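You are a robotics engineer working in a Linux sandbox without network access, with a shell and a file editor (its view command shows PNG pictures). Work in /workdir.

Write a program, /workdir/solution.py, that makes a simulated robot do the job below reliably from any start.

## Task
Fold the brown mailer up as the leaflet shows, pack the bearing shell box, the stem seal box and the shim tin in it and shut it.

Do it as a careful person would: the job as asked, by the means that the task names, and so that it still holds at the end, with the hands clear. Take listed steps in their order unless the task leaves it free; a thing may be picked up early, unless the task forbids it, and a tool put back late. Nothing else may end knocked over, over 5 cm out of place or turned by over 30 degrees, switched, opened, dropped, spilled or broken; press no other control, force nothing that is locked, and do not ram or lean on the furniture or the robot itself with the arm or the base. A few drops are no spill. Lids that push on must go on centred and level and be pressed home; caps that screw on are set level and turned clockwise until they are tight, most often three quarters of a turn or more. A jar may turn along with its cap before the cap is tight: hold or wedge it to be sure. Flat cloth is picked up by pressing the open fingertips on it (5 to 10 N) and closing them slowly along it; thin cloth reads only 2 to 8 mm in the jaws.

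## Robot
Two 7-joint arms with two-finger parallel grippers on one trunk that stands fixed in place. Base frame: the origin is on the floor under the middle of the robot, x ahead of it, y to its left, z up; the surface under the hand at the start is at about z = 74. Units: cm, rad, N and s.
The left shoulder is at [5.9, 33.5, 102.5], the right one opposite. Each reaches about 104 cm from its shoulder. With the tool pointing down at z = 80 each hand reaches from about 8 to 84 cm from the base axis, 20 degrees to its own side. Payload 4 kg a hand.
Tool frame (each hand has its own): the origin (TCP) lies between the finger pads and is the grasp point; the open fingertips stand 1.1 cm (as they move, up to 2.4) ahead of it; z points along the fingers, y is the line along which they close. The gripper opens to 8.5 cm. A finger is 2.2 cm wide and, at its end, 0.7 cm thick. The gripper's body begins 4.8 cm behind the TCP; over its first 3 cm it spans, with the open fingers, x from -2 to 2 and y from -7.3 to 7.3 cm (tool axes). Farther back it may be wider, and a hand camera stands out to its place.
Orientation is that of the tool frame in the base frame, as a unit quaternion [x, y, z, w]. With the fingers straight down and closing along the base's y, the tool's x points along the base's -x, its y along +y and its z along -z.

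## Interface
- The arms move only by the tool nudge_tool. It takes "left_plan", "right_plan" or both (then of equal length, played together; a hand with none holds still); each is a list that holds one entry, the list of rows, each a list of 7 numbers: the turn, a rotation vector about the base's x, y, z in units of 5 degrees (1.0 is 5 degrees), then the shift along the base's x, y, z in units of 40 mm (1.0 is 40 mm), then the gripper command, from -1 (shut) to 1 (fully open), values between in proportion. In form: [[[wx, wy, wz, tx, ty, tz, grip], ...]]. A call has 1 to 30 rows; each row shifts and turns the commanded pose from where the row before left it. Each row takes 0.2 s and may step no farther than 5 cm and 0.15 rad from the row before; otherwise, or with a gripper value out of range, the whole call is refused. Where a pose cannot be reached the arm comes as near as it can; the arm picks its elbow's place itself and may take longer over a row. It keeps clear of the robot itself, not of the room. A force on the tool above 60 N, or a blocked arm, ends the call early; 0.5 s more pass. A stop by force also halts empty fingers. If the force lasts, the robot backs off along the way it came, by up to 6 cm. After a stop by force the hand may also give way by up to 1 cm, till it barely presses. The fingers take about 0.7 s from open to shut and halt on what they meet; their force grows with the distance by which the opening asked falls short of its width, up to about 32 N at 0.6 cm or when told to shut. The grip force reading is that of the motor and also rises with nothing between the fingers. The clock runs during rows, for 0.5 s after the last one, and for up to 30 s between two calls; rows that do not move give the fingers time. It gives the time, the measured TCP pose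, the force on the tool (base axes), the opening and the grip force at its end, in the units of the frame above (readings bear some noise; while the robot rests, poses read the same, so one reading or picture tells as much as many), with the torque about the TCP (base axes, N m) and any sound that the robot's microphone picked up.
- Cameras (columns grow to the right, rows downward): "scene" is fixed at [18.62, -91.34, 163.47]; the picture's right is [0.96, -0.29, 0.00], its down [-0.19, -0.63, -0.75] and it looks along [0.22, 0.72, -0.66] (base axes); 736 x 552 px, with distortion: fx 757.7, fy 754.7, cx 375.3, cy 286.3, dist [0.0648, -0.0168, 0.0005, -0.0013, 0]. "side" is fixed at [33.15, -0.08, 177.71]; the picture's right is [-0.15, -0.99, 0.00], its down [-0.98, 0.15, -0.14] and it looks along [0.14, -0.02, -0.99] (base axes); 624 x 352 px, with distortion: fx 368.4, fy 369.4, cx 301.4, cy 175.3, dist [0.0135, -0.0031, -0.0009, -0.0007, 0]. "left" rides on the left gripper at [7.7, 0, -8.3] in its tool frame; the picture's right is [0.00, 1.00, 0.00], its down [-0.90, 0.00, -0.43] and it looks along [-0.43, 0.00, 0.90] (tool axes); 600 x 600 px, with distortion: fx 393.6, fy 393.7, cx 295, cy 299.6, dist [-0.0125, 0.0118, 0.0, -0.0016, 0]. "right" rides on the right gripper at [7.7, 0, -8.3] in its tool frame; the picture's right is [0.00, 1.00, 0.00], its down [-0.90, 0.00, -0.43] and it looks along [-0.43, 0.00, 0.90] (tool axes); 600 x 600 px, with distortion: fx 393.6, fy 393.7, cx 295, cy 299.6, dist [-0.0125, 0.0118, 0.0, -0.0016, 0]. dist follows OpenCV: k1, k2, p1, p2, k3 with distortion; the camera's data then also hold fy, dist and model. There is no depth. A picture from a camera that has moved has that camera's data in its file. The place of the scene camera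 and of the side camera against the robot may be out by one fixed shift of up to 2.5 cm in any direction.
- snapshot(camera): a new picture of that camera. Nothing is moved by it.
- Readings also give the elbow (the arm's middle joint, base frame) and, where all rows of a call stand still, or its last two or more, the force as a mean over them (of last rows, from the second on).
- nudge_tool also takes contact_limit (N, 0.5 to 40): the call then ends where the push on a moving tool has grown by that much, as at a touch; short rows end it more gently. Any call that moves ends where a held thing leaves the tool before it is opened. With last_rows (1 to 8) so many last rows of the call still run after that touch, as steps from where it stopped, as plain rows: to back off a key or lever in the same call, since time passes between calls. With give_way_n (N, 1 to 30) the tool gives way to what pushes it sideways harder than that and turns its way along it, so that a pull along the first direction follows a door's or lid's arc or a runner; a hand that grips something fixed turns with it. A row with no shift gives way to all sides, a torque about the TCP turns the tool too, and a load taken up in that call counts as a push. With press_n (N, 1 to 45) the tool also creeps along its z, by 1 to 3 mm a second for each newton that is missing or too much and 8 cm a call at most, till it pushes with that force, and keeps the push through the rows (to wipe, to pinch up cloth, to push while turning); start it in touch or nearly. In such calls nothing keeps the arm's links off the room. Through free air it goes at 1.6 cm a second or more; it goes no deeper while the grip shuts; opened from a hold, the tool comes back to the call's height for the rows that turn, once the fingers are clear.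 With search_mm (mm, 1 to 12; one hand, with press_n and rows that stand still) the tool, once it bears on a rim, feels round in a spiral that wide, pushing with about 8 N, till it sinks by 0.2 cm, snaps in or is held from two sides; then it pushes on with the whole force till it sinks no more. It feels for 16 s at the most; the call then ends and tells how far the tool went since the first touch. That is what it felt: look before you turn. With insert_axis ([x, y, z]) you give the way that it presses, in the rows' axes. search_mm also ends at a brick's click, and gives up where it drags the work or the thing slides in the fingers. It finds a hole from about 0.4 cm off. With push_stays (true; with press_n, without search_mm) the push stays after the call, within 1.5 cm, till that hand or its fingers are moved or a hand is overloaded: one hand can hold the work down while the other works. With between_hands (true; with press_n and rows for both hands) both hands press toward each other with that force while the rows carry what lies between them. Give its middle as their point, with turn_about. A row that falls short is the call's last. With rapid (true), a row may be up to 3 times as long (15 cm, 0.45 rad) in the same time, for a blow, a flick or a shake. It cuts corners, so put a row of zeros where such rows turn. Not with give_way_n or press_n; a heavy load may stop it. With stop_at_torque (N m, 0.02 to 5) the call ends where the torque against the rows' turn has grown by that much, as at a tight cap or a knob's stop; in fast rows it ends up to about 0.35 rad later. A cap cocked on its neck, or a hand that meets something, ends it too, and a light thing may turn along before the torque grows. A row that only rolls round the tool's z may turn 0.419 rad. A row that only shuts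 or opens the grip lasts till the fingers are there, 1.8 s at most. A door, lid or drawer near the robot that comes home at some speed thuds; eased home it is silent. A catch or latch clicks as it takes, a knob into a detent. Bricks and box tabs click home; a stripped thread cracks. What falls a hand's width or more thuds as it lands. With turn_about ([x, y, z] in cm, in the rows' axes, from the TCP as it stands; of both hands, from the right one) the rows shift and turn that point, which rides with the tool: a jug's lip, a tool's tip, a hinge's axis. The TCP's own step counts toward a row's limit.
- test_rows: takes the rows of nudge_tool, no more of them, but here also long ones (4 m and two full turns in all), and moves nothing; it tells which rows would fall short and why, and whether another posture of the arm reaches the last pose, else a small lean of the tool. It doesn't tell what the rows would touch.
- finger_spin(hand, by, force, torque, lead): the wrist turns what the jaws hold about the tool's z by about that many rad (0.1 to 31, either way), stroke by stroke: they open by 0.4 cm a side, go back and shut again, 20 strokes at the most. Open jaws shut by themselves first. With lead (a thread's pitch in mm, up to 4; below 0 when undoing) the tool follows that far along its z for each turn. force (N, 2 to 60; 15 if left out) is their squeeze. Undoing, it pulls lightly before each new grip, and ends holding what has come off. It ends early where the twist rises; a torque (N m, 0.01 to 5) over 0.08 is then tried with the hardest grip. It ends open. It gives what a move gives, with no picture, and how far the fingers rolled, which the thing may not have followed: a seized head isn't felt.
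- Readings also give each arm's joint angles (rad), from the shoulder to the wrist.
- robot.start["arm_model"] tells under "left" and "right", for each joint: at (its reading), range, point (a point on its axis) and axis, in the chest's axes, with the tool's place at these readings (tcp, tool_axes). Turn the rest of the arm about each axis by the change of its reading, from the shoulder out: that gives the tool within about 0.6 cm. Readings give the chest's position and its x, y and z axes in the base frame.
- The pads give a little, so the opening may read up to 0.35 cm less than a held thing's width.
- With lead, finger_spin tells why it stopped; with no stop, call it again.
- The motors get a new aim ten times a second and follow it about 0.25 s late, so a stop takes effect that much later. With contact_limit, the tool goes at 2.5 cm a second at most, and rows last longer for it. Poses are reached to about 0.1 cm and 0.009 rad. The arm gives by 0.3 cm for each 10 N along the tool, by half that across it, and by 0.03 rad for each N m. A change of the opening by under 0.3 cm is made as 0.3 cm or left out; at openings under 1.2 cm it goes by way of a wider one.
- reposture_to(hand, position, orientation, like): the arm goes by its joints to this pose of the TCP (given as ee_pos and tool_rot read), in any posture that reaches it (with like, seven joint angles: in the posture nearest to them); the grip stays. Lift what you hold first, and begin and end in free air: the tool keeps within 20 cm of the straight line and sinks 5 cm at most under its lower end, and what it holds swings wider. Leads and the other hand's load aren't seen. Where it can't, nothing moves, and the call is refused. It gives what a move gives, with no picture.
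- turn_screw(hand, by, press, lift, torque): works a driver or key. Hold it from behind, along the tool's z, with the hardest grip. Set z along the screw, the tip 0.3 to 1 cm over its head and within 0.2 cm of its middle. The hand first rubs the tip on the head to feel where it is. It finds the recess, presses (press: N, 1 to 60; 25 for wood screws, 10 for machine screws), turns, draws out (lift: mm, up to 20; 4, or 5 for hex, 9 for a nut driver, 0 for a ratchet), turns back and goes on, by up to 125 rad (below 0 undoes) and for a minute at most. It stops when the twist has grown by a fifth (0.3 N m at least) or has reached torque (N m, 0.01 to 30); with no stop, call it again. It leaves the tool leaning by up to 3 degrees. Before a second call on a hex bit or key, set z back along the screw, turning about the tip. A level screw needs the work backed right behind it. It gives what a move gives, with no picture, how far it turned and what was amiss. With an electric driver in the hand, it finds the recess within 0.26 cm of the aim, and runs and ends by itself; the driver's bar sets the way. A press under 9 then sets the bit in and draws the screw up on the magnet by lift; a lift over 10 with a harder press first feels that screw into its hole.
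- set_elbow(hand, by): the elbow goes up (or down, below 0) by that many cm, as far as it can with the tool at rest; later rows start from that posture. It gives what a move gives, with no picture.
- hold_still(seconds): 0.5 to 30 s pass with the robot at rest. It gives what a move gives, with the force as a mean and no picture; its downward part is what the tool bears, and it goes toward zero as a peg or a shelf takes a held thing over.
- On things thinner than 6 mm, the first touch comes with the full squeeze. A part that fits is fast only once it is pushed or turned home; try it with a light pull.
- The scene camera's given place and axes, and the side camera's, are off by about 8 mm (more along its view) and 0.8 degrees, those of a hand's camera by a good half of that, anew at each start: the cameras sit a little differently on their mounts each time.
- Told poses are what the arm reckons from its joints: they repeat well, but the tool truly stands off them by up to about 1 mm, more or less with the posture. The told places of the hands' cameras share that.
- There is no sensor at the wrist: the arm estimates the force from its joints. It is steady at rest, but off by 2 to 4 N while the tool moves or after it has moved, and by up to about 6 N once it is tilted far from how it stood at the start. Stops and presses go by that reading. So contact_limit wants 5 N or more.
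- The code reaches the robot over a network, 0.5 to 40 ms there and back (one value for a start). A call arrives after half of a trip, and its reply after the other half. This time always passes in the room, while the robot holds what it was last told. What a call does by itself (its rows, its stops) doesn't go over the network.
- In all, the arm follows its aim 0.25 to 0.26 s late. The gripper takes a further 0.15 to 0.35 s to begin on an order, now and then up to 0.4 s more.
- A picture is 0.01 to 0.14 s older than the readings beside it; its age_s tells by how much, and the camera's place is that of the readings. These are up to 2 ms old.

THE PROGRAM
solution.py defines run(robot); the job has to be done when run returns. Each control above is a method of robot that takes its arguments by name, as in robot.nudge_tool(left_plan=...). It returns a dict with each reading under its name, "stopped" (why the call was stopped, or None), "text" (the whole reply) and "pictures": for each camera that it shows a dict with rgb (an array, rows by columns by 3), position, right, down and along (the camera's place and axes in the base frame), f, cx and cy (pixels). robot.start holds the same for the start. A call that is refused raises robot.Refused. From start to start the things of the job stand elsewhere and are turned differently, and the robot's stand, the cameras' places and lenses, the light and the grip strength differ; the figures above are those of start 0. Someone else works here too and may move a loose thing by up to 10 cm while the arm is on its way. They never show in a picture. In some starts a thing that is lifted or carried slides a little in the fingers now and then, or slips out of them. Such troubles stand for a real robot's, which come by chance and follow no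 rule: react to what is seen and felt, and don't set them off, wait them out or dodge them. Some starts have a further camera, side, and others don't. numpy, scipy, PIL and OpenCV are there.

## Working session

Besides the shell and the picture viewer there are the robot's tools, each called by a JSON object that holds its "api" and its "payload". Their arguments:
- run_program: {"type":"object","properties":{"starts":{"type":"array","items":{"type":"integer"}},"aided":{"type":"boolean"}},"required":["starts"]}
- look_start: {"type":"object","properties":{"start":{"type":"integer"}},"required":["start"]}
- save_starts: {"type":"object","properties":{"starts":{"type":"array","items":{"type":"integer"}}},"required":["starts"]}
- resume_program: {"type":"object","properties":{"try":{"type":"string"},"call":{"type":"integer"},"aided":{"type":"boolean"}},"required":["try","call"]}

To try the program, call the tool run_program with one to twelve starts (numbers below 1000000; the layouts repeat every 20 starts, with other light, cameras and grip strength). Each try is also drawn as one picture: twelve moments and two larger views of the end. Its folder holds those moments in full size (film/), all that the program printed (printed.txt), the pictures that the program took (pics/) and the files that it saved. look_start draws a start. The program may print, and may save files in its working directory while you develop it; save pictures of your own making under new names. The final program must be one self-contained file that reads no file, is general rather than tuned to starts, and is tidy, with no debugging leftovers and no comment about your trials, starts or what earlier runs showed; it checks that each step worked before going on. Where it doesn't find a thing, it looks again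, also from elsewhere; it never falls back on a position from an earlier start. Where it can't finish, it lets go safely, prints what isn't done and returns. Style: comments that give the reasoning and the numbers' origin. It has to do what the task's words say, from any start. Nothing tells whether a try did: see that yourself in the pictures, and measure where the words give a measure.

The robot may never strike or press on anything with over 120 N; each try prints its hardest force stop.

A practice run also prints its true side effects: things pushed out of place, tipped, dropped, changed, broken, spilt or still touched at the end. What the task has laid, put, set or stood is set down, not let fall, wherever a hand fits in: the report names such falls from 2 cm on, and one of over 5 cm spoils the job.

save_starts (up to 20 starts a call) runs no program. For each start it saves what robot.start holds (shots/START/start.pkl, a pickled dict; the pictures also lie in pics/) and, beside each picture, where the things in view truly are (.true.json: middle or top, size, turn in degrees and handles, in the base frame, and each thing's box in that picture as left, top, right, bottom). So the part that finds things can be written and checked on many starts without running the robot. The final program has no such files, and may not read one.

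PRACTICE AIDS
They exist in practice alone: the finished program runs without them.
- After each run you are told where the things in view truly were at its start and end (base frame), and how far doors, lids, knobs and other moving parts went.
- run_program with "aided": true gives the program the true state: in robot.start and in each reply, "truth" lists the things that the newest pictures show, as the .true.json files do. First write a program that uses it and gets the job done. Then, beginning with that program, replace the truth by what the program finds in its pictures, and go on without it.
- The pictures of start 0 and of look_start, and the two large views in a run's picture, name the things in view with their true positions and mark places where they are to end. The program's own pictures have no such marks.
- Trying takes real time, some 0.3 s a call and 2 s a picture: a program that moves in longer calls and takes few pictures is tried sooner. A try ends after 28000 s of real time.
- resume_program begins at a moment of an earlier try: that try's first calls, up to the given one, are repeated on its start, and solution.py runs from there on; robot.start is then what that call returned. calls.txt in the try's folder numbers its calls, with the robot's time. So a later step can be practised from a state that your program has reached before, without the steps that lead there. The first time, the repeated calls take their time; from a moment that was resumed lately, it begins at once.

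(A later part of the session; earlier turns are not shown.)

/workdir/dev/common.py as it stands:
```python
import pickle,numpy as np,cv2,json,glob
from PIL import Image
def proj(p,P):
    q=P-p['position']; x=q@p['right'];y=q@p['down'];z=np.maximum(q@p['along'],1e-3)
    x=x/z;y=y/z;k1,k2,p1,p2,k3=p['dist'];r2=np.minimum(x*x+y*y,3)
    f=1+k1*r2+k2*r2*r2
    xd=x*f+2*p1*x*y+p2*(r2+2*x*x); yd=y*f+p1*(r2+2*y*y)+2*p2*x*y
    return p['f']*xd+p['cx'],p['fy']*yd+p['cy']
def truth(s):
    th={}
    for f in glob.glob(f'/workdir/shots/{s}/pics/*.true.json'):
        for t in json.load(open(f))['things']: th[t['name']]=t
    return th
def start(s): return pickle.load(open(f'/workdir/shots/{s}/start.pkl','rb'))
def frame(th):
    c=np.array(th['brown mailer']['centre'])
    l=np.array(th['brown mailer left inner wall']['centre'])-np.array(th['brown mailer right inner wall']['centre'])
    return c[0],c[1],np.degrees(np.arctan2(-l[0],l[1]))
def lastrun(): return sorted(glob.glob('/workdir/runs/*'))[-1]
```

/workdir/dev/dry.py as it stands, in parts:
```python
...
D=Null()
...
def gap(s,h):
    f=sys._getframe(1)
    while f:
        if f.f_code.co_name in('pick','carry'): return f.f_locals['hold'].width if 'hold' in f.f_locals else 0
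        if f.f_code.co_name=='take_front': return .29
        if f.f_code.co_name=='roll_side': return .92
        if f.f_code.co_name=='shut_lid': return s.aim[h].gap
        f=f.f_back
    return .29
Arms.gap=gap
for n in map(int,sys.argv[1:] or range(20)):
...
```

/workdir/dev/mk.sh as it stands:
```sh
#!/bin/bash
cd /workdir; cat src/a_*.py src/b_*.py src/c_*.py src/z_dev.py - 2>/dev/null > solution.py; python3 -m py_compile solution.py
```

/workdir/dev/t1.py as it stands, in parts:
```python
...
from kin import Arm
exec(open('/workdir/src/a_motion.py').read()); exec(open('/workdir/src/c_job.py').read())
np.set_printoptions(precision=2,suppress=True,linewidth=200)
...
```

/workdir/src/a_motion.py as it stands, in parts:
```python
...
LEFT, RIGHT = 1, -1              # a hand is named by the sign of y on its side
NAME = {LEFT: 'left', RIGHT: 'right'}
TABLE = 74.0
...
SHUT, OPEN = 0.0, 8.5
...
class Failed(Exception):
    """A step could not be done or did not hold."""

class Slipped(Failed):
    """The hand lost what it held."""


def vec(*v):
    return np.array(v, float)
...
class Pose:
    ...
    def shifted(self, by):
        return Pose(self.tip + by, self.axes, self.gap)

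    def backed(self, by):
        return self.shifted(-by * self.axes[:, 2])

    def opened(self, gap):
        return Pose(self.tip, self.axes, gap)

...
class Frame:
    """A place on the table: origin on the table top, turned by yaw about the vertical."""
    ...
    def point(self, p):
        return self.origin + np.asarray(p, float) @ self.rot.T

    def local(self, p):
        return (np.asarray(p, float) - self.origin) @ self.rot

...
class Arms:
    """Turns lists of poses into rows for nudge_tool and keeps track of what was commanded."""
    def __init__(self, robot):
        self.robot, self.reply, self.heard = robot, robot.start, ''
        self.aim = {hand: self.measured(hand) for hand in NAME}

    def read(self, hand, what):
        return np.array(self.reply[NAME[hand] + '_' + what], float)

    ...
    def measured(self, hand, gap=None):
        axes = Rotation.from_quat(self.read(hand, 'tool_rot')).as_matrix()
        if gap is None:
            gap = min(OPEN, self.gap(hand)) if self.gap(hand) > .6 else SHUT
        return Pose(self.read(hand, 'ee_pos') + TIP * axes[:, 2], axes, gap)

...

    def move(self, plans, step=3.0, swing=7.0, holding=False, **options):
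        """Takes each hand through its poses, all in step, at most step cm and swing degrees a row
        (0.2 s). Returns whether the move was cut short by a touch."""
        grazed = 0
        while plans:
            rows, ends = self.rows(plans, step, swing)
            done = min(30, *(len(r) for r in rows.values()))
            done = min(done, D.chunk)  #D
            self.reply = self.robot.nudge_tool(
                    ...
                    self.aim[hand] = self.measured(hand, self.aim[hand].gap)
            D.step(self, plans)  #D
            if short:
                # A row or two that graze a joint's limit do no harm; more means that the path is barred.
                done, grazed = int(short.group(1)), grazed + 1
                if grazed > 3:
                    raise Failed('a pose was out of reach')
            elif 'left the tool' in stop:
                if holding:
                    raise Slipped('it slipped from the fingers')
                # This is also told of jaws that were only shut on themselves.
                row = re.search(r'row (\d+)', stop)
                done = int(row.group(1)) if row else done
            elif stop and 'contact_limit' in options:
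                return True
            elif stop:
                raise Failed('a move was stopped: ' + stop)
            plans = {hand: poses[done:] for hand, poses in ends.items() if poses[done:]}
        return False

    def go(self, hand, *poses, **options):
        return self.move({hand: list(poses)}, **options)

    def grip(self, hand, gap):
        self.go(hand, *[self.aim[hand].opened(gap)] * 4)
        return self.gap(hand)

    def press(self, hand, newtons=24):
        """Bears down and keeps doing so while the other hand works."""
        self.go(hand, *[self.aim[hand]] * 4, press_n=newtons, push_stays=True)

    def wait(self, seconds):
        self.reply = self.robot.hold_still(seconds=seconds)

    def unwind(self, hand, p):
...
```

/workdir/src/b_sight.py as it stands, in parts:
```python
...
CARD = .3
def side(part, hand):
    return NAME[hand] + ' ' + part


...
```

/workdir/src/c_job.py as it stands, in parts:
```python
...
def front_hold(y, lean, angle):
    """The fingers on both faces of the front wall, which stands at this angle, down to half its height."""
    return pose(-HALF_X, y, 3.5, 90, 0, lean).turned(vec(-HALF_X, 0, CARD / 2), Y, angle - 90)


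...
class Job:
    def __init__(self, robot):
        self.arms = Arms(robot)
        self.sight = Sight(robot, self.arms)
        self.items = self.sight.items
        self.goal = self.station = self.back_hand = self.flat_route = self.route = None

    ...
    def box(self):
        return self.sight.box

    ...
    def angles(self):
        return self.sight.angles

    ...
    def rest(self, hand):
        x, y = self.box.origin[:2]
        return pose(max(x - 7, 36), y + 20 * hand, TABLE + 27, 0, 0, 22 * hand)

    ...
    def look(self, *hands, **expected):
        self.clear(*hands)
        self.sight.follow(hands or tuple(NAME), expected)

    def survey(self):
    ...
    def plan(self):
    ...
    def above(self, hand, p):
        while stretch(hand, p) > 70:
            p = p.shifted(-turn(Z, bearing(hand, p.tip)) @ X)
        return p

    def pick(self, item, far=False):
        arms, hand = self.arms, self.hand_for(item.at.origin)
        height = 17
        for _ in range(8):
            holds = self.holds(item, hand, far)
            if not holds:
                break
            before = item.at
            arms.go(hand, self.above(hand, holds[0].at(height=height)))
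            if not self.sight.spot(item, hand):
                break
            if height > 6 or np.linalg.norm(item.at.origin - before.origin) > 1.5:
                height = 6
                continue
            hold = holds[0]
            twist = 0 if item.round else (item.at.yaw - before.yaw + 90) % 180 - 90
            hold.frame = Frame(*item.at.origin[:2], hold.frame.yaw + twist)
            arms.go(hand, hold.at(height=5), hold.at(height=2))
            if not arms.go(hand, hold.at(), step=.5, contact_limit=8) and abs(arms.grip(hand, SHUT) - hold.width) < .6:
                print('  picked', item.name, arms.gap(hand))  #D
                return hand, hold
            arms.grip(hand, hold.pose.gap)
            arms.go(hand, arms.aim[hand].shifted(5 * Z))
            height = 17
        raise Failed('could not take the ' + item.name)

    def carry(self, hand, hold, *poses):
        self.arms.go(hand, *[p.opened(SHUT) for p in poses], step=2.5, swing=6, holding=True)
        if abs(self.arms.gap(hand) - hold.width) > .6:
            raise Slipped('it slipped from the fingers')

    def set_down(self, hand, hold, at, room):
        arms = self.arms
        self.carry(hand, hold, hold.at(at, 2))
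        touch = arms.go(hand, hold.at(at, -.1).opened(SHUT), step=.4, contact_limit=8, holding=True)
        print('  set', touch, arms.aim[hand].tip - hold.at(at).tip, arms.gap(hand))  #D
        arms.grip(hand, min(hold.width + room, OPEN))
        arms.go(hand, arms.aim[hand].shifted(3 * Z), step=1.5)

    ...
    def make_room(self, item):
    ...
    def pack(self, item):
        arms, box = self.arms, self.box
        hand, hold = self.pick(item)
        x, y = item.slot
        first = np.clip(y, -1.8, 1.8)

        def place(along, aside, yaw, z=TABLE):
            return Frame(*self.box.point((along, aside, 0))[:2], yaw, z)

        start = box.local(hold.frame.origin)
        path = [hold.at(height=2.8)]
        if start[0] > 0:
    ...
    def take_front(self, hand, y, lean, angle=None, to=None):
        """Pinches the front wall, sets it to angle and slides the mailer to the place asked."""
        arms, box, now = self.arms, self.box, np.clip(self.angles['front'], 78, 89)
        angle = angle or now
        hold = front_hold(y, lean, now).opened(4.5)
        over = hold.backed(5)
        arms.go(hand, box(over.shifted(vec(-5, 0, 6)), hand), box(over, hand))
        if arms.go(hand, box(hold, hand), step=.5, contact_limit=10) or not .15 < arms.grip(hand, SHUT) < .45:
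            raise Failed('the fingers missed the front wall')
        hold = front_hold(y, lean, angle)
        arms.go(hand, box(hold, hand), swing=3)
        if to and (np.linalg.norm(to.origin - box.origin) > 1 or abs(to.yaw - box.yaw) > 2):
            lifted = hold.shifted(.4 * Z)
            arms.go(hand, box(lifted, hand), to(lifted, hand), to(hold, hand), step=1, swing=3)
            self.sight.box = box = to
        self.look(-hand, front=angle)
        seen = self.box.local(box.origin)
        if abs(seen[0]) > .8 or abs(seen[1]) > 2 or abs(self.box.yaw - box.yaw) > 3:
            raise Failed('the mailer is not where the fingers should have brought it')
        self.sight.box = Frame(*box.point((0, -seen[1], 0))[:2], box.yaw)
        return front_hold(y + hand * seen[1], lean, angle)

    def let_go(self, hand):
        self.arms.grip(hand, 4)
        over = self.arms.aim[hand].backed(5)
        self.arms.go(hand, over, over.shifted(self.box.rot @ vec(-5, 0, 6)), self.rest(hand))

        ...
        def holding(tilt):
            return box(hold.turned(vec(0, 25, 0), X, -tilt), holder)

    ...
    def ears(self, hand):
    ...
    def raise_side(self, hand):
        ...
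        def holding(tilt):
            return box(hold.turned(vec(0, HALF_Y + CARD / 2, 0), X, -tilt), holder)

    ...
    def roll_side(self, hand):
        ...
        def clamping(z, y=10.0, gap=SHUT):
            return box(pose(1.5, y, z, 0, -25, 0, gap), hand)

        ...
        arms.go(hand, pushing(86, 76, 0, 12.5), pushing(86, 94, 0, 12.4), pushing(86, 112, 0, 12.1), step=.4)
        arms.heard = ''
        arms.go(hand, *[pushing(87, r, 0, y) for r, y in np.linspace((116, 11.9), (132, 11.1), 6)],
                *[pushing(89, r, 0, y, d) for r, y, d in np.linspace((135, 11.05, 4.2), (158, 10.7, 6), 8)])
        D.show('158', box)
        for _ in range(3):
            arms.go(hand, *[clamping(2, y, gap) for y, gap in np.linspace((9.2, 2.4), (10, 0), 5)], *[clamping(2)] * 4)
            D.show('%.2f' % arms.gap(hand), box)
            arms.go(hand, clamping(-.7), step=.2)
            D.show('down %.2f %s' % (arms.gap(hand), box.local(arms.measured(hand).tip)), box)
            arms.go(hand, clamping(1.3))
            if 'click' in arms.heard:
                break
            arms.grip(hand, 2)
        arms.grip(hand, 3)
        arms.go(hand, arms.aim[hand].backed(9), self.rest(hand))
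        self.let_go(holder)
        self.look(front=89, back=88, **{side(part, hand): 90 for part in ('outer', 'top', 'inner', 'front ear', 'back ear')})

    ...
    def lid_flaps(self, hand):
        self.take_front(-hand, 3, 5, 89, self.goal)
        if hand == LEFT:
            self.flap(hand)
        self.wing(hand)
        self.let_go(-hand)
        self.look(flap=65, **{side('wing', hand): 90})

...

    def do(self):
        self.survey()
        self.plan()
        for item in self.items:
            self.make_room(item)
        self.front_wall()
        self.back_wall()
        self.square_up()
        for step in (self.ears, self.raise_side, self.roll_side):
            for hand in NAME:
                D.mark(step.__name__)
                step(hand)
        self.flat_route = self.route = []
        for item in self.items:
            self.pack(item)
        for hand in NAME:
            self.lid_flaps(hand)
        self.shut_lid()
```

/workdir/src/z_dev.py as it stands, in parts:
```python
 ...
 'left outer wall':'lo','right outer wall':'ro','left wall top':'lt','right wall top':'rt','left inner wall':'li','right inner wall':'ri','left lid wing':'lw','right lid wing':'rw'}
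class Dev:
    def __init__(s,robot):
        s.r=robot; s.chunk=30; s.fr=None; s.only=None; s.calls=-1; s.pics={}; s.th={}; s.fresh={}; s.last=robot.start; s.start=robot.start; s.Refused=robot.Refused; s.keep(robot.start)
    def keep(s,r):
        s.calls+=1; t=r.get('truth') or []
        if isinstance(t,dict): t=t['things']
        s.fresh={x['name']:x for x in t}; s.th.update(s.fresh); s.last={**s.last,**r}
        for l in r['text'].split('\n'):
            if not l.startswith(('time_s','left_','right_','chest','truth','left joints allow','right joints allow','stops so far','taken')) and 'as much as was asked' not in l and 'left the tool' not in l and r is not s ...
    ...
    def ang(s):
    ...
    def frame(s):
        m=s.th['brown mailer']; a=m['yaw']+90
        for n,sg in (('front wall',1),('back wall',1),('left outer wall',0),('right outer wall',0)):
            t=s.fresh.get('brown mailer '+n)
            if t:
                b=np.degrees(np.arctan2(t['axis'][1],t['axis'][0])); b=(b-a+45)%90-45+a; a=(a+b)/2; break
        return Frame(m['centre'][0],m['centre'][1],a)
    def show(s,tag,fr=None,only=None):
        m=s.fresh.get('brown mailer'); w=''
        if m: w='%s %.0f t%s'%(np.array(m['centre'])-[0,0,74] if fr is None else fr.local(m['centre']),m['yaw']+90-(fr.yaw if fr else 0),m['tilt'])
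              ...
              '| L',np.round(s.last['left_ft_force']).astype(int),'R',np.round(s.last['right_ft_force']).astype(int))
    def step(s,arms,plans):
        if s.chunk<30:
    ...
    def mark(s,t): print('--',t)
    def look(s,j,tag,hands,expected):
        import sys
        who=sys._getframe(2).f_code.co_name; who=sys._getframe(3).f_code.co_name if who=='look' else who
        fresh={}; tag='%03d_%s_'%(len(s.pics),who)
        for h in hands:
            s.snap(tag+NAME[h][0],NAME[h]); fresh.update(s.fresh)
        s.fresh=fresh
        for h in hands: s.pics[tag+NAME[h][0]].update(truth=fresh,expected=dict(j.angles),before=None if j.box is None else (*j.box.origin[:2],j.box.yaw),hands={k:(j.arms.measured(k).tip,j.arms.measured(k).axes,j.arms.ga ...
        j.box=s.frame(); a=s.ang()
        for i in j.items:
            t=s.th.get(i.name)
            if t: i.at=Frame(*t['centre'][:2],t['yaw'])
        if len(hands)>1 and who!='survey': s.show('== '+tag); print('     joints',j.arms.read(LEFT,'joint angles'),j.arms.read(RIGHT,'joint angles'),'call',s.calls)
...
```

```bash
cd /workdir; python3 - <<'E'
s=open('src/a_motion.py').read()
s=s.replace("def move(self, plans, step=3.0, swing=7.0, holding=False, **options):","def move(self, plans, step=3.0, swing=7.0, **options):")
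s=s.replace('''                if holding:
                    raise Slipped('it slipped from the fingers')
''','''                print('  LEFT THE TOOL', stop, self.holding, [self.gap(h) for h in NAME]) if self.holding else 0  #D
                self.check_holds()
''')
s=s.replace('''            plans = {hand: poses[done:] for hand, poses in ends.items() if poses[done:]}
        return False
''','''            plans = {hand: poses[done:] for hand, poses in ends.items() if poses[done:]}
        self.check_holds()
        return False

    def check_holds(self):
        for hand, width in list(self.holding.items()):
            if self.gap(hand) < max(width / 2, width - .6):
                del self.holding[hand]
                raise Failed('the %s hand lost what it held' % NAME[hand])
''')
s=s.replace('''    def grip(self, hand, gap):
        self.go(hand, *[self.aim[hand].opened(gap)] * 4)
        return self.gap(hand)
''','''    def grip(self, hand, gap):
        self.holding.pop(hand, None)
        self.go(hand, *[self.aim[hand].opened(gap)] * 4)

    def take(self, hand, width):
        """Shuts the fingers and tells whether they have something of this width between them."""
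        self.grip(hand, SHUT)
        if abs(self.gap(hand) - width) < min(.6, width / 2):
            self.holding[hand] = width
        return hand in self.holding
''')
s=s.replace("self.robot, self.reply, self.heard = robot, robot.start, ''\n","self.robot, self.reply = robot, robot.start\n        self.heard, self.holding = '', {}\n")
s=s.replace('''class Slipped(Failed):
    """The hand lost what it held."""


''','')
open('src/a_motion.py','w').write(s)

s=open('src/c_job.py').read()
s=s.replace("and abs(arms.grip(hand, SHUT) - hold.width) < .6:","and arms.take(hand, hold.width):")
s=s.replace('''    def carry(self, hand, hold, *poses):
        self.arms.go(hand, *[p.opened(SHUT) for p in poses], step=2.5, swing=6, holding=True)
        if abs(self.arms.gap(hand) - hold.width) > .6:
            raise Slipped('it slipped from the fingers')
''','''    def carry(self, hand, *poses):
        self.arms.go(hand, *[p.opened(SHUT) for p in poses], step=2.5, swing=6)
''')
s=s.replace("self.carry(hand, hold, ","self.carry(hand, ").replace(", contact_limit=8, holding=True)",", contact_limit=8)")
s=s.replace("or not .15 < arms.grip(hand, SHUT) < .45:","or not arms.take(hand, CARD):")
s=s.replace('''        arms.grip(hand, SHUT)
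        D.show('pinched %.2f' % arms.gap(hand), box)
''','''        if not arms.take(hand, CARD):
            raise Failed('the fingers missed the back ear')
''')
s=s.replace('''        arms.grip(hand, SHUT)
        D.show('pinch %.2f' % arms.gap(hand), box)
''','''        if not arms.take(hand, CARD):
            raise Failed('the fingers missed the tuck flap')
''')
s=s.replace('''            arms.go(hand, clamping(-.7), step=.2)
            D.show('down %.2f %s' % (arms.gap(hand), box.local(arms.measured(hand).tip)), box)
            arms.go(hand, clamping(1.3))
            if 'click' in arms.heard:
                break
            arms.grip(hand, 2)
''','''            arms.go(hand, clamping(0), step=.2, contact_limit=24)
            D.show('down %.2f %s' % (arms.gap(hand), box.local(arms.measured(hand).tip)), box)
            arms.go(hand, clamping(1.8), *[clamping(1.8, 10.1, 1.4)] * 4)
            arms.go(hand, clamping(-.7, 10.1, 1.4), step=.2, contact_limit=28)
            D.show('palm %.2f %s' % (arms.gap(hand), box.local(arms.measured(hand).tip)), box)
            arms.go(hand, clamping(2, 10, 2.4))
            if 'click' in arms.heard:
                break
''')
s=s.replace('''        self.sight.box = Frame(*box.point((0, -seen[1], 0))[:2], box.yaw)
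''','''        self.sight.box = Frame(*box.point((0, -seen[1], 0))[:2], box.yaw)
''')
s=s.replace('''        hold = front_hold(y, lean, angle)
        arms.go(hand, box(hold, hand), swing=3)
''','''        hold = front_hold(y, lean, angle)
        arms.go(hand, box(hold, hand), swing=3)
        self.holder = hand, arms.aim[hand]
''')
s=s.replace('''            self.sight.box = box = to
''','''            self.sight.box = box = to
            self.holder = hand, arms.aim[hand]
''')
s=s.replace('''    def let_go(self, hand):
        self.arms.grip(hand, 4)
''','''    def let_go(self, hand):
        self.holder = None
        self.arms.grip(hand, 4)
''')
s=s.replace("self.goal = self.station = self.back_hand = self.flat_route = self.route = None","self.goal = self.station = self.back_hand = self.flat_route = self.route = self.holder = None")
a=s.index("    def do(self):")
s=s[:a]+'''    # ---------------------------------------------------------------- the whole job

    def back_off(self):
        """Lets go of everything, the hand that holds the mailer last, and clears the hands."""
        arms = self.arms
        holder, level = self.holder or (RIGHT, None)
        for hand in (-holder, holder):
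            arms.aim[hand] = arms.measured(hand, arms.aim[hand].gap)
            width = arms.holding.pop(hand, 0)
            if width > 1:
                now = arms.aim[hand]
                arms.go(hand, now.shifted((TABLE + .3 - now.tip[2]) * Z), step=.5, contact_limit=8)
            if hand == holder and level and width:
                arms.go(hand, level, step=1, swing=3)
            if arms.gap(hand) > .15:
                arms.grip(hand, min(arms.gap(hand) + (1 if width > 1 else 2.5), OPEN))
            if np.linalg.norm(arms.aim[hand].tip - self.rest(hand).tip) > 2:
                away = self.above(hand, arms.aim[hand].backed(10))
                arms.go(hand, away, self.above(hand, away.shifted(max(TABLE + 20 - away.tip[2], 0) * Z)), step=2)
        self.holder = None
        self.look()

    def attempt(self, what, step, done=lambda: True, tries=3):
        """Does a step, again if it broke off or the pictures afterwards do not show it done."""
        D.mark(what)
        for _ in range(tries):
            try:
                step()
                if done():
                    return
                print('%s: not done yet' % what)
            except Failed as why:
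                print('%s: %s' % (what, why))
                self.back_off()
        raise Failed(what)

    def folded(self, least, *creases):
        return lambda: all(self.angles[crease] > least for crease in creases)

    def do(self):
        self.survey()
        self.plan()
        for item in self.items:
            self.attempt('making room', lambda: self.make_room(item))
        self.attempt('the front wall', self.front_wall, self.folded(65, 'front'))
        self.attempt('the back wall', self.back_wall, self.folded(65, 'back'))
        self.attempt('squaring the mailer up', self.square_up)
        for hand in NAME:
            self.attempt(side('ears', hand), lambda: self.ears(hand),
                         self.folded(55, side('front ear', hand), side('back ear', hand)))
        for hand in NAME:
            self.attempt('raising the ' + side('wall', hand), lambda: self.raise_side(hand), self.folded(25, side('outer', hand)))
        for hand in NAME:
            self.attempt('rolling the ' + side('wall', hand), lambda: self.roll_side(hand), self.folded(80, side('outer', hand)))
        self.flat_route = self.route = []
        for item in self.items:
            self.attempt('packing the ' + item.name, lambda: self.pack(item), tries=5)
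        for hand in NAME:
            self.attempt(side('wing', hand), lambda: self.lid_flaps(hand), self.folded(75, side('wing', hand)))
        self.attempt('shutting the lid', self.shut_lid, self.folded(80, 'lid'), tries=1)
'''
s=s.replace('''        arms, box = self.arms, self.box
        hand, hold = self.pick(item)
        x, y = item.slot''','''        arms, box = self.arms, self.box
        hand, hold = self.pick(item)
        x, y = item.slot''')
open('src/c_job.py','w').write(s)
s=open('src/z_dev.py').read()
s=s.replace("        j.box=s.frame(); a=s.ang()\n","        j.box=s.frame(); a=s.ang()\n        j.angles.update({LONG[k]:v for k,v in a.items() if k in LONG and v<175})\n")
s=s.replace("class Dev:","LONG={'F':'front','B':'back','Lid':'lid','T':'flap',**{h[0]+k:h+' '+v for h in ('left','right') for k,v in (('fe','front ear'),('be','back ear'),('o','outer'),('t','top'),('i','inner'),('w','wing'))}}\nclass Dev:")
open('src/z_dev.py','w').write(s)
s=open('dev/dry.py').read()
s=s.replace("Arms.gap=gap","Arms.gap=gap; Arms.check_holds=lambda s:0").replace("if f.f_code.co_name=='take_front': return .29","if f.f_code.co_name=='take': return f.f_locals['width']")
open('dev/dry.py','w').write(s)
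E
python3 dev/dry.py 1 10| sed 's/np.float64//g'; dev/mk.sh <<'E'
def test(j): j.do()
E
```

```text
1 t645 st(-2,5) ['h 3', 't>3', 'e>2'] {}
10 t677 st(-2,-11) ['h>3', 't>2', 'e>2'] {}
```

{"api": "run_program", "payload": {"starts": [41,43,46,50,58], "aided": true}}

```text
start 41: the program ran to its end; ended at 406 s after 202 calls; force stops 0; side effects: none; picture: runs/065_start41/film.png
truly, at the start (base frame, cm): brown mailer middle [55.2, -7.3, 74.1], turned -87.0 degrees; bearing shell box middle [67.4, -33.8, 74.8], turned -107.0 degrees; brown mailer inside top [55.6, -7.3, 74.3], turned -87.0 degrees; stem seal box middle [85.7, 18.1, 74.8], turned -107.0 degrees; shim tin middle [55.0, -38.8, 74.8], turned -100.0 degrees; brown mailer right inner wall middle [56.3, -28.6, 74.1], turned to 0.0 degrees (shut 90.0, open 0.0); brown mailer right wall top middle [56.1, -24.9, 74.1], turned to 0.0 degrees (shut 90.0, open 0.0); brown mailer right outer wall middle [55.9, -21.1, 74.1], turned to 0.0 degrees (shut 90.0, open 0.0); brown mailer right front ear middle [46.4, -20.5, 74.1], turned to -0.0 degrees (shut 90.0, open 0.0); brown mailer left front ear middle [45.1, 4.9, 74.1], turned to -0.0 degrees (shut 90.0, open 0.0); brown mailer right back ear middle [65.3, -19.6, 74.1], turned to 0.0 degrees (shut 90.0, open 0.0); brown mailer left outer wall middle [54.5, 6.5, 74.1], turned to 0.0 degrees (shut 90.0, open 0.0); brown mailer left wall top middle [54.3, 10.3, 74.1], turned to 0.0 degrees (shut 90.0, open 0.0); brown mailer left inner wall middle [54.1, 14.0, 74.1], turned to 0.0 degrees (shut 90.0, open 0.0); brown mailer front wall middle [45.6, -7.8, 74.1], turned to 0.0 degrees (shut 90.0, open 0.0); brown mailer left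 back ear middle [64.0, 5.9, 74.1], turned to 0.0 degrees (shut 90.0, open 0.0)
truly, at the end (base frame, cm): brown mailer middle [51.7, -7.2, 74.1], turned -90.0 degrees; bearing shell box middle [68.5, -36.8, 74.8], turned -23.0 degrees; brown mailer inside top [52.1, -7.2, 74.3], turned -90.0 degrees; stem seal box middle [70.6, 20.2, 74.8], turned -101.0 degrees; shim tin middle [55.0, -38.8, 74.8], turned -100.0 degrees; brown mailer right lid wing middle [59.9, -19.0, 86.9], turned to 1.1 degrees (shut 90.0, open 0.0); brown mailer left lid wing middle [60.1, 4.5, 86.9], turned to 0.1 degrees (shut 90.0, open 0.0); brown mailer right front ear middle [47.8, -17.2, 77.8], turned to 89.2 degrees (shut 90.0, open 0.0); brown mailer left front ear middle [47.8, 3.3, 77.8], turned to 79.3 degrees (shut 90.0, open 0.0); brown mailer tuck flap middle [61.6, -7.3, 95.8], turned to 0.0 degrees (shut 90.0, open 0.0); brown mailer right inner wall middle [51.7, -28.5, 74.2], turned to 0.5 degrees (shut 90.0, open 0.0); brown mailer right wall top middle [51.7, -24.8, 74.2], turned to 0.6 degrees (shut 90.0, open 0.0); brown mailer right outer wall middle [51.7, -21.0, 74.2], turned to 0.0 degrees (shut 90.0, open 0.0); brown mailer left back ear middle [55.8, 3.1, 77.9], turned to 82.9 degrees (shut 90.0, open 0.0); brown mailer left inner wall middle [51.8, 14.1, 74.2], turned to 0.1 degrees (shut 90.0, open 0.0); brown mailer left wall top middle [51.8, 10.4, 74.2], turned to 0.8 degrees (shut 90.0, open 0.0)
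truly, parts that move: brown mailer right inner wall turns from 90 (shut) to 0 (open) degrees: 0 at the start, 0 to 3.3 on the way, 0.5 at the end; brown mailer right wall top turns from 90 (shut) to 0 (open) degrees: 0 at the start, 0 to 3.9 on the way, 0.6 at the end; brown mailer right outer wall turns from 90 (shut) to 0 (open) degrees: 0 at the start, 0 to 2 on the way, 0 at the end; brown mailer right front ear turns from 90 (shut) to 0 (open) degrees: -0 at the start, -9.3 to 152.8 on the way, 89.2 at the end; brown mailer left front ear turns from 90 (shut) to 0 (open) degrees: -0 at the start, -9.3 to 138 on the way, 79.3 at the end; brown mailer right back ear turns from 90 (shut) to 0 (open) degrees: 0 at the start, -68.3 to 0.3 on the way, -33.6 at the end; brown mailer left outer wall turns from 90 (shut) to 0 (open) degrees: 0 at the start, 0 to 2.3 on the way, 0.1 at the end; brown mailer left wall top turns from 90 (shut) to 0 (open) degrees: 0 at the start, 0 to 2.7 on the way, 0.8 at the end
at fail t=406 [51.7 -7.2  0.1] 0 t0 B=81 F=81 lbe=83 lfe=79 rfe=89 | L [1 0 2] R [0 1 2]

start 43: the program ran to its end; ended at 693 s after 354 calls; force stops 0; side effects: none; picture: runs/065_start43/film.png
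truly, at the start (base frame, cm): brown mailer middle [37.4, 1.9, 74.1], turned -110.0 degrees; bearing shell box middle [55.0, -23.7, 74.8], turned 11.0 degrees; brown mailer inside top [37.8, 1.7, 74.3], turned -110.0 degrees; stem seal box middle [64.7, 39.5, 74.8], turned -2.0 degrees; shim tin middle [42.4, -31.3, 74.8], turned -121.0 degrees; brown mailer right lid wing middle [51.3, -15.7, 74.1], turned to 0.0 degrees (shut 90.0, open 0.0); brown mailer left inner wall middle [44.7, 21.9, 74.1], turned to 0.0 degrees (shut 90.0, open 0.0); brown mailer left wall top middle [43.4, 18.4, 74.1], turned to 0.0 degrees (shut 90.0, open 0.0); brown mailer right back ear middle [41.9, -13.4, 74.1], turned to 0.0 degrees (shut 90.0, open 0.0); brown mailer left outer wall middle [42.1, 14.8, 74.1], turned to 0.0 degrees (shut 90.0, open 0.0); brown mailer left back ear middle [50.7, 10.6, 74.1], turned to 0.0 degrees (shut 90.0, open 0.0); brown mailer lid middle [55.3, -4.7, 74.1], turned to -0.0 degrees (shut 90.0, open 0.0); brown mailer left front ear middle [32.9, 17.1, 74.1], turned to -0.0 degrees (shut 90.0, open 0.0); brown mailer tuck flap middle [63.8, -7.8, 74.1], turned to -0.0 degrees (shut 90.0, open 0.0); brown mailer back wall middle [46.5, -1.4, 74.1], turned to -0.0 degrees (shut 90.0, open 0.0); brown mailer right wall top middle [31.4, -14.6, 74.1], turned to 0.0 degrees (shut 90.0, open 0.0)
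truly, at the end (base frame, cm): brown mailer middle [44.8, 1.9, 74.1], turned -91.0 degrees; bearing shell box middle [45.1, 1.4, 75.1], turned 180.0 degrees; brown mailer inside top [45.2, 1.9, 74.3], turned -91.0 degrees; stem seal box middle [43.5, 7.9, 75.1], turned -179.0 degrees; shim tin middle [47.7, -3.8, 75.1], turned -96.0 degrees; brown mailer left wall top middle [44.9, 11.9, 81.1], turned to 89.0 degrees (shut 90.0, open 0.0); brown mailer right wall top middle [44.7, -8.1, 81.0], turned to 92.1 degrees (shut 90.0, open 0.0); brown mailer right front ear middle [41.3, -8.1, 77.5], turned to 89.5 degrees (shut 90.0, open 0.0); brown mailer left front ear middle [41.5, 12.0, 77.5], turned to 89.5 degrees (shut 90.0, open 0.0); brown mailer left lid wing middle [44.9, 11.1, 78.4], turned to 90.7 degrees (shut 90.0, open 0.0); brown mailer right lid wing middle [44.7, -7.2, 78.4], turned to 91.6 degrees (shut 90.0, open 0.0); brown mailer right outer wall middle [44.7, -8.4, 77.6], turned to 89.6 degrees (shut 90.0, open 0.0); brown mailer left outer wall middle [44.9, 12.3, 77.6], turned to 89.6 degrees (shut 90.0, open 0.0); brown mailer left inner wall middle [44.9, 11.6, 77.7], turned to 90.4 degrees (shut 90.0, open 0.0); brown mailer right inner wall middle [44.7, -7.7, 77.6], turned to 87.3 degrees (shut 90.0, open 0.0); brown mailer right back ear middle [48.0, -8.1, 77.4], turned to 89.6 degrees (shut 90.0, open 0.0)
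truly, parts that move: brown mailer right lid wing turns from 90 (shut) to 0 (open) degrees: 0 at the start, 0 to 157.8 on the way, 91.6 at the end; brown mailer left inner wall turns from 90 (shut) to 0 (open) degrees: 0 at the start, 0 to 109.9 on the way, 90.4 at the end; brown mailer left wall top turns from 90 (shut) to 0 (open) degrees: 0 at the start, 0 to 89.9 on the way, 89 at the end; brown mailer right back ear turns from 90 (shut) to 0 (open) degrees: 0 at the start, -17.1 to 142 on the way, 89.6 at the end; brown mailer left outer wall turns from 90 (shut) to 0 (open) degrees: 0 at the start, 0 to 90.4 on the way, 89.6 at the end; brown mailer left back ear turns from 90 (shut) to 0 (open) degrees: 0 at the start, -35 to 139.8 on the way, 89.6 at the end; brown mailer lid turns from 90 (shut) to 0 (open) degrees: -0 at the start, -1.4 to 89.9 on the way, 89.9 at the end; brown mailer left front ear turns from 90 (shut) to 0 (open) degrees: -0 at the start, -11.4 to 146.9 on the way, 89.5 at the end
== 071_shut_lid_ t=693 [44.8  1.9  0.1] -1 t0 B=91 F=89 lfe=90 li=90 lo=90 lt=89 lw=91 rbe=90 rfe=90 ri=87 ro=90 rt=92 rw=92 | L [ 0 -1  0] R [-1  0

start 46: the program ran to its end; ended at 667 s after 334 calls; force stops 0; side effects: none; picture: runs/065_start46/film.png
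truly, at the start (base frame, cm): brown mailer middle [55.9, 2.5, 74.1], turned -82.0 degrees; bearing shell box middle [64.4, -29.8, 74.8], turned -10.0 degrees; brown mailer inside top [56.3, 2.6, 74.3], turned -82.0 degrees; stem seal box middle [64.0, 29.7, 74.8], turned -70.0 degrees; shim tin middle [53.5, -29.2, 74.8], turned -25.0 degrees; brown mailer left front ear middle [44.7, 13.8, 74.1], turned to -0.0 degrees (shut 90.0, open 0.0); brown mailer right inner wall middle [58.9, -18.6, 74.1], turned to 0.0 degrees (shut 90.0, open 0.0); brown mailer right front ear middle [48.3, -11.5, 74.1], turned to -0.0 degrees (shut 90.0, open 0.0); brown mailer right wall top middle [58.4, -14.9, 74.1], turned to 0.0 degrees (shut 90.0, open 0.0); brown mailer left outer wall middle [53.9, 16.2, 74.1], turned to 0.0 degrees (shut 90.0, open 0.0); brown mailer left wall top middle [53.4, 19.9, 74.1], turned to 0.0 degrees (shut 90.0, open 0.0); brown mailer left inner wall middle [52.8, 23.6, 74.1], turned to 0.0 degrees (shut 90.0, open 0.0); brown mailer right outer wall middle [57.9, -11.2, 74.1], turned to 0.0 degrees (shut 90.0, open 0.0); brown mailer front wall middle [46.4, 1.1, 74.1], turned to 0.0 degrees (shut 90.0, open 0.0); brown mailer left back ear middle [63.4, 16.5, 74.1], turned to 0.0 degrees (shut 90.0, open 0.0); brown mailer right back ear middle [67.1, -8.8, 74.1], turned to 0.0 degrees (shut 90.0, open 0.0)
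truly, at the end (base frame, cm): brown mailer middle [49.0, 2.0, 74.1], turned -90.0 degrees; bearing shell box middle [49.4, 1.3, 75.1], turned 0.0 degrees; brown mailer inside top [49.4, 2.0, 74.3], turned -90.0 degrees; stem seal box middle [48.1, 8.0, 75.1], turned -179.0 degrees; shim tin middle [51.8, -3.9, 75.1], turned -5.0 degrees; brown mailer right wall top middle [48.9, -8.1, 81.0], turned to 92.4 degrees (shut 90.0, open 0.0); brown mailer left wall top middle [49.0, 12.0, 81.0], turned to 91.5 degrees (shut 90.0, open 0.0); brown mailer right front ear middle [45.5, -8.0, 77.5], turned to 89.5 degrees (shut 90.0, open 0.0); brown mailer left front ear middle [45.5, 12.0, 77.5], turned to 89.5 degrees (shut 90.0, open 0.0); brown mailer right lid wing middle [49.0, -7.3, 78.4], turned to 89.1 degrees (shut 90.0, open 0.0); brown mailer left lid wing middle [49.0, 11.2, 78.4], turned to 90.2 degrees (shut 90.0, open 0.0); brown mailer right outer wall middle [48.9, -8.4, 77.6], turned to 89.6 degrees (shut 90.0, open 0.0); brown mailer left outer wall middle [49.0, 12.3, 77.6], turned to 89.6 degrees (shut 90.0, open 0.0); brown mailer right inner wall middle [48.9, -7.7, 77.6], turned to 87.0 degrees (shut 90.0, open 0.0); brown mailer left inner wall middle [49.0, 11.6, 77.6], turned to 87.9 degrees (shut 90.0, open 0.0); brown mailer right back ear middle [52.3, -8.1, 77.4], turned to 89.6 degrees (shut 90.0, open 0.0)
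truly, parts that move: brown mailer left front ear turns from 90 (shut) to 0 (open) degrees: -0 at the start, -9 to 148.7 on the way, 89.5 at the end; brown mailer right inner wall turns from 90 (shut) to 0 (open) degrees: 0 at the start, 0 to 107.1 on the way, 87 at the end; brown mailer right front ear turns from 90 (shut) to 0 (open) degrees: -0 at the start, -9 to 141.3 on the way, 89.5 at the end; brown mailer right wall top turns from 90 (shut) to 0 (open) degrees: 0 at the start, 0 to 99.2 on the way, 92.4 at the end; brown mailer left outer wall turns from 90 (shut) to 0 (open) degrees: 0 at the start, 0 to 90.4 on the way, 89.6 at the end; brown mailer left wall top turns from 90 (shut) to 0 (open) degrees: 0 at the start, 0 to 92.9 on the way, 91.5 at the end; brown mailer left inner wall turns from 90 (shut) to 0 (open) degrees: 0 at the start, 0 to 103 on the way, 87.9 at the end; brown mailer right outer wall turns from 90 (shut) to 0 (open) degrees: 0 at the start, 0 to 90.4 on the way, 89.6 at the end
== 066_shut_lid_ t=667 [49.   2.   0.1] 0 t0 B=91 F=89 lfe=90 li=88 lo=90 lt=92 lw=90 rbe=90 rfe=90 ri=87 ro=90 rt=92 rw=89 | L [-1 -1 -2] R [ 1  0 -1

start 50: the program ran to its end; ended at 933 s after 453 calls; force stops 1, the hardest at 63 N; side effects: none; picture: runs/065_start50/film.png
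truly, at the start (base frame, cm): brown mailer middle [37.9, -15.1, 74.1], turned -75.0 degrees; bearing shell box middle [43.6, -42.1, 74.8], turned 7.0 degrees; brown mailer inside top [38.2, -15.0, 74.3], turned -75.0 degrees; stem seal box middle [53.8, 16.7, 74.8], turned -77.0 degrees; shim tin middle [32.9, -41.0, 74.8], turned 71.0 degrees; brown mailer left outer wall middle [34.3, -1.8, 74.1], turned to 0.0 degrees (shut 90.0, open 0.0); brown mailer left wall top middle [33.3, 1.9, 74.1], turned to 0.0 degrees (shut 90.0, open 0.0); brown mailer left back ear middle [43.7, -0.3, 74.1], turned to 0.0 degrees (shut 90.0, open 0.0); brown mailer left inner wall middle [32.3, 5.5, 74.1], turned to 0.0 degrees (shut 90.0, open 0.0); brown mailer left front ear middle [25.4, -5.2, 74.1], turned to -0.0 degrees (shut 90.0, open 0.0); brown mailer back wall middle [47.1, -12.6, 74.1], turned to 0.0 degrees (shut 90.0, open 0.0); brown mailer left lid wing middle [53.2, 1.3, 74.1], turned to 0.0 degrees (shut 90.0, open 0.0); brown mailer front wall middle [28.6, -17.6, 74.1], turned to 0.0 degrees (shut 90.0, open 0.0); brown mailer lid middle [56.2, -10.1, 74.1], turned to -0.0 degrees (shut 90.0, open 0.0); brown mailer right back ear middle [50.3, -24.9, 74.1], turned to 0.0 degrees (shut 90.0, open 0.0); brown mailer right outer wall middle [41.4, -28.4, 74.1], turned to 0.0 degrees (shut 90.0, open 0.0)
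truly, at the end (base frame, cm): brown mailer middle [44.6, -9.0, 74.1], turned -91.0 degrees; bearing shell box middle [44.8, -9.6, 75.1], turned 180.0 degrees; brown mailer inside top [45.0, -9.0, 74.3], turned -91.0 degrees; stem seal box middle [43.7, -3.0, 75.1], turned 180.0 degrees; shim tin middle [47.0, -14.8, 75.1], turned 173.0 degrees; brown mailer right wall top middle [44.5, -19.0, 81.0], turned to 91.1 degrees (shut 90.0, open 0.0); brown mailer left inner wall middle [44.8, 7.4, 78.8], turned to 47.8 degrees (shut 90.0, open 0.0); brown mailer left front ear middle [41.3, 1.4, 77.5], turned to 84.0 degrees (shut 90.0, open 0.0); brown mailer right front ear middle [41.0, -18.9, 77.5], turned to 89.5 degrees (shut 90.0, open 0.0); brown mailer right lid wing middle [44.5, -18.2, 78.5], turned to 89.9 degrees (shut 90.0, open 0.0); brown mailer left lid wing middle [44.7, 0.2, 78.5], turned to 90.8 degrees (shut 90.0, open 0.0); brown mailer right outer wall middle [44.5, -19.3, 77.6], turned to 89.6 degrees (shut 90.0, open 0.0); brown mailer right inner wall middle [44.5, -18.6, 77.6], turned to 88.3 degrees (shut 90.0, open 0.0); brown mailer left wall top middle [44.8, 8.4, 75.3], turned to 54.0 degrees (shut 90.0, open 0.0); brown mailer left back ear middle [48.1, 1.6, 77.4], turned to 77.7 degrees (shut 90.0, open 0.0); brown mailer right back ear middle [47.8, -19.0, 77.4], turned to 89.6 degrees (shut 90.0, open 0.0)
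truly, parts that move: brown mailer left outer wall turns from 90 (shut) to 0 (open) degrees: 0 at the start, -0.9 to 90.4 on the way, 7 at the end; brown mailer left wall top turns from 90 (shut) to 0 (open) degrees: 0 at the start, 0 to 87.6 on the way, 54 at the end; brown mailer left back ear turns from 90 (shut) to 0 (open) degrees: 0 at the start, -37.8 to 139.4 on the way, 77.7 at the end; brown mailer left inner wall turns from 90 (shut) to 0 (open) degrees: 0 at the start, 0 to 113.9 on the way, 47.8 at the end; brown mailer left front ear turns from 90 (shut) to 0 (open) degrees: -0 at the start, -10.9 to 145.8 on the way, 84 at the end; brown mailer back wall turns from 90 (shut) to 0 (open) degrees: 0 at the start, -0.1 to 150.4 on the way, 91 at the end; brown mailer left lid wing turns from 90 (shut) to 0 (open) degrees: 0 at the start, -10.1 to 156.5 on the way, 90.8 at the end; brown mailer front wall turns from 90 (shut) to 0 (open) degrees: 0 at the start, 0 to 140.2 on the way, 88.7 at the end
== 081_shut_lid_ t=933 [44.6 -9.   0.1] -1 t0 B=91 F=89 lbe=78 lfe=84 li=48 lt=54 lw=91 rbe=90 rfe=90 ri=88 ro=90 rt=91 rw=90 | L [-2  0 -2] R [ 2  0

start 58: the program ran to its end; ended at 987 s after 486 calls; force stops 1, the hardest at 61 N; side effects: none; picture: runs/065_start58/film.png
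truly, at the start (base frame, cm): brown mailer middle [41.6, -7.9, 74.1], turned -65.0 degrees; bearing shell box middle [46.1, -35.5, 74.8], turned 16.0 degrees; brown mailer inside top [41.9, -7.7, 74.3], turned -65.0 degrees; stem seal box middle [35.7, 26.4, 74.8], turned -37.0 degrees; shim tin middle [60.5, -27.4, 74.8], turned 150.0 degrees; brown mailer left lid wing middle [53.7, 10.9, 74.1], turned to 0.0 degrees (shut 90.0, open 0.0); brown mailer left back ear middle [44.6, 7.7, 74.1], turned to 0.0 degrees (shut 90.0, open 0.0); brown mailer lid middle [58.8, 0.3, 74.1], turned to -0.0 degrees (shut 90.0, open 0.0); brown mailer right inner wall middle [50.7, -27.2, 74.1], turned to 0.0 degrees (shut 90.0, open 0.0); brown mailer back wall middle [50.3, -3.8, 74.1], turned to -0.0 degrees (shut 90.0, open 0.0); brown mailer tuck flap middle [67.0, 4.2, 74.1], turned to -0.0 degrees (shut 90.0, open 0.0); brown mailer right wall top middle [49.1, -23.8, 74.1], turned to 0.0 degrees (shut 90.0, open 0.0); brown mailer left outer wall middle [35.6, 4.5, 74.1], turned to 0.0 degrees (shut 90.0, open 0.0); brown mailer left wall top middle [34.0, 8.0, 74.1], turned to 0.0 degrees (shut 90.0, open 0.0); brown mailer right front ear middle [38.5, -23.5, 74.1], turned to -0.0 degrees (shut 90.0, open 0.0); brown mailer right outer wall middle [47.5, -20.4, 74.1], turned to 0.0 degrees (shut 90.0, open 0.0)
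truly, at the end (base frame, cm): brown mailer middle [45.4, -7.9, 74.1], turned -90.0 degrees; bearing shell box middle [45.8, -8.5, 75.1], turned 180.0 degrees; brown mailer inside top [45.8, -7.9, 74.3], turned -90.0 degrees; stem seal box middle [45.0, -2.0, 75.1], turned -180.0 degrees; shim tin middle [48.2, -13.7, 75.1], turned 170.0 degrees; brown mailer right lid wing middle [54.5, -19.7, 86.7], turned to 0.1 degrees (shut 90.0, open 0.0); brown mailer left inner wall middle [45.4, 7.3, 80.3], turned to 26.1 degrees (shut 90.0, open 0.0); brown mailer left lid wing middle [54.5, 3.9, 86.8], turned to 0.8 degrees (shut 90.0, open 0.0); brown mailer left wall top middle [45.4, 8.9, 77.0], turned to 70.4 degrees (shut 90.0, open 0.0); brown mailer left front ear middle [41.6, 2.6, 77.7], turned to 81.0 degrees (shut 90.0, open 0.0); brown mailer right front ear middle [41.6, -17.7, 77.7], turned to 92.0 degrees (shut 90.0, open 0.0); brown mailer tuck flap middle [56.6, -7.9, 95.5], turned to 0.0 degrees (shut 90.0, open 0.0); brown mailer right wall top middle [45.4, -24.8, 75.2], turned to 122.0 degrees (shut 90.0, open 0.0); brown mailer right back ear middle [49.6, -18.3, 78.0], turned to 80.8 degrees (shut 90.0, open 0.0); brown mailer left back ear middle [49.7, 2.6, 78.0], turned to 79.0 degrees (shut 90.0, open 0.0); brown mailer left outer wall middle [45.4, 5.7, 75.4], turned to 21.1 degrees (shut 90.0, open 0.0)
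truly, parts that move: brown mailer left lid wing turns from 90 (shut) to 0 (open) degrees: 0 at the start, 0 to 1.3 on the way, 0.8 at the end; brown mailer left back ear turns from 90 (shut) to 0 (open) degrees: 0 at the start, -37.4 to 138.8 on the way, 79 at the end; brown mailer lid turns from 90 (shut) to 0 (open) degrees: -0 at the start, -0.5 to -0 on the way, 0 at the end; brown mailer right inner wall turns from 90 (shut) to 0 (open) degrees: 0 at the start, 0 to 111.6 on the way, 59.9 at the end; brown mailer back wall turns from 90 (shut) to 0 (open) degrees: -0 at the start, -0.1 to 150.3 on the way, 76.8 at the end; brown mailer tuck flap turns from 90 (shut) to 0 (open) degrees: -0 at the start, -0 to -0 on the way, 0 at the end; brown mailer right wall top turns from 90 (shut) to 0 (open) degrees: 0 at the start, 0 to 133.7 on the way, 122 at the end; brown mailer left outer wall turns from 90 (shut) to 0 (open) degrees: 0 at the start, -0.2 to 90.4 on the way, 21.1 at the end
at fail t=987 [45.4 -7.9  0.1] 0 t0 B=77 F=84 lbe=79 lfe=81 li=26 lo=21 lt=70 rbe=81 rfe=92 rt=122 | L [ 2  1 -2] R [1 1 3]
```

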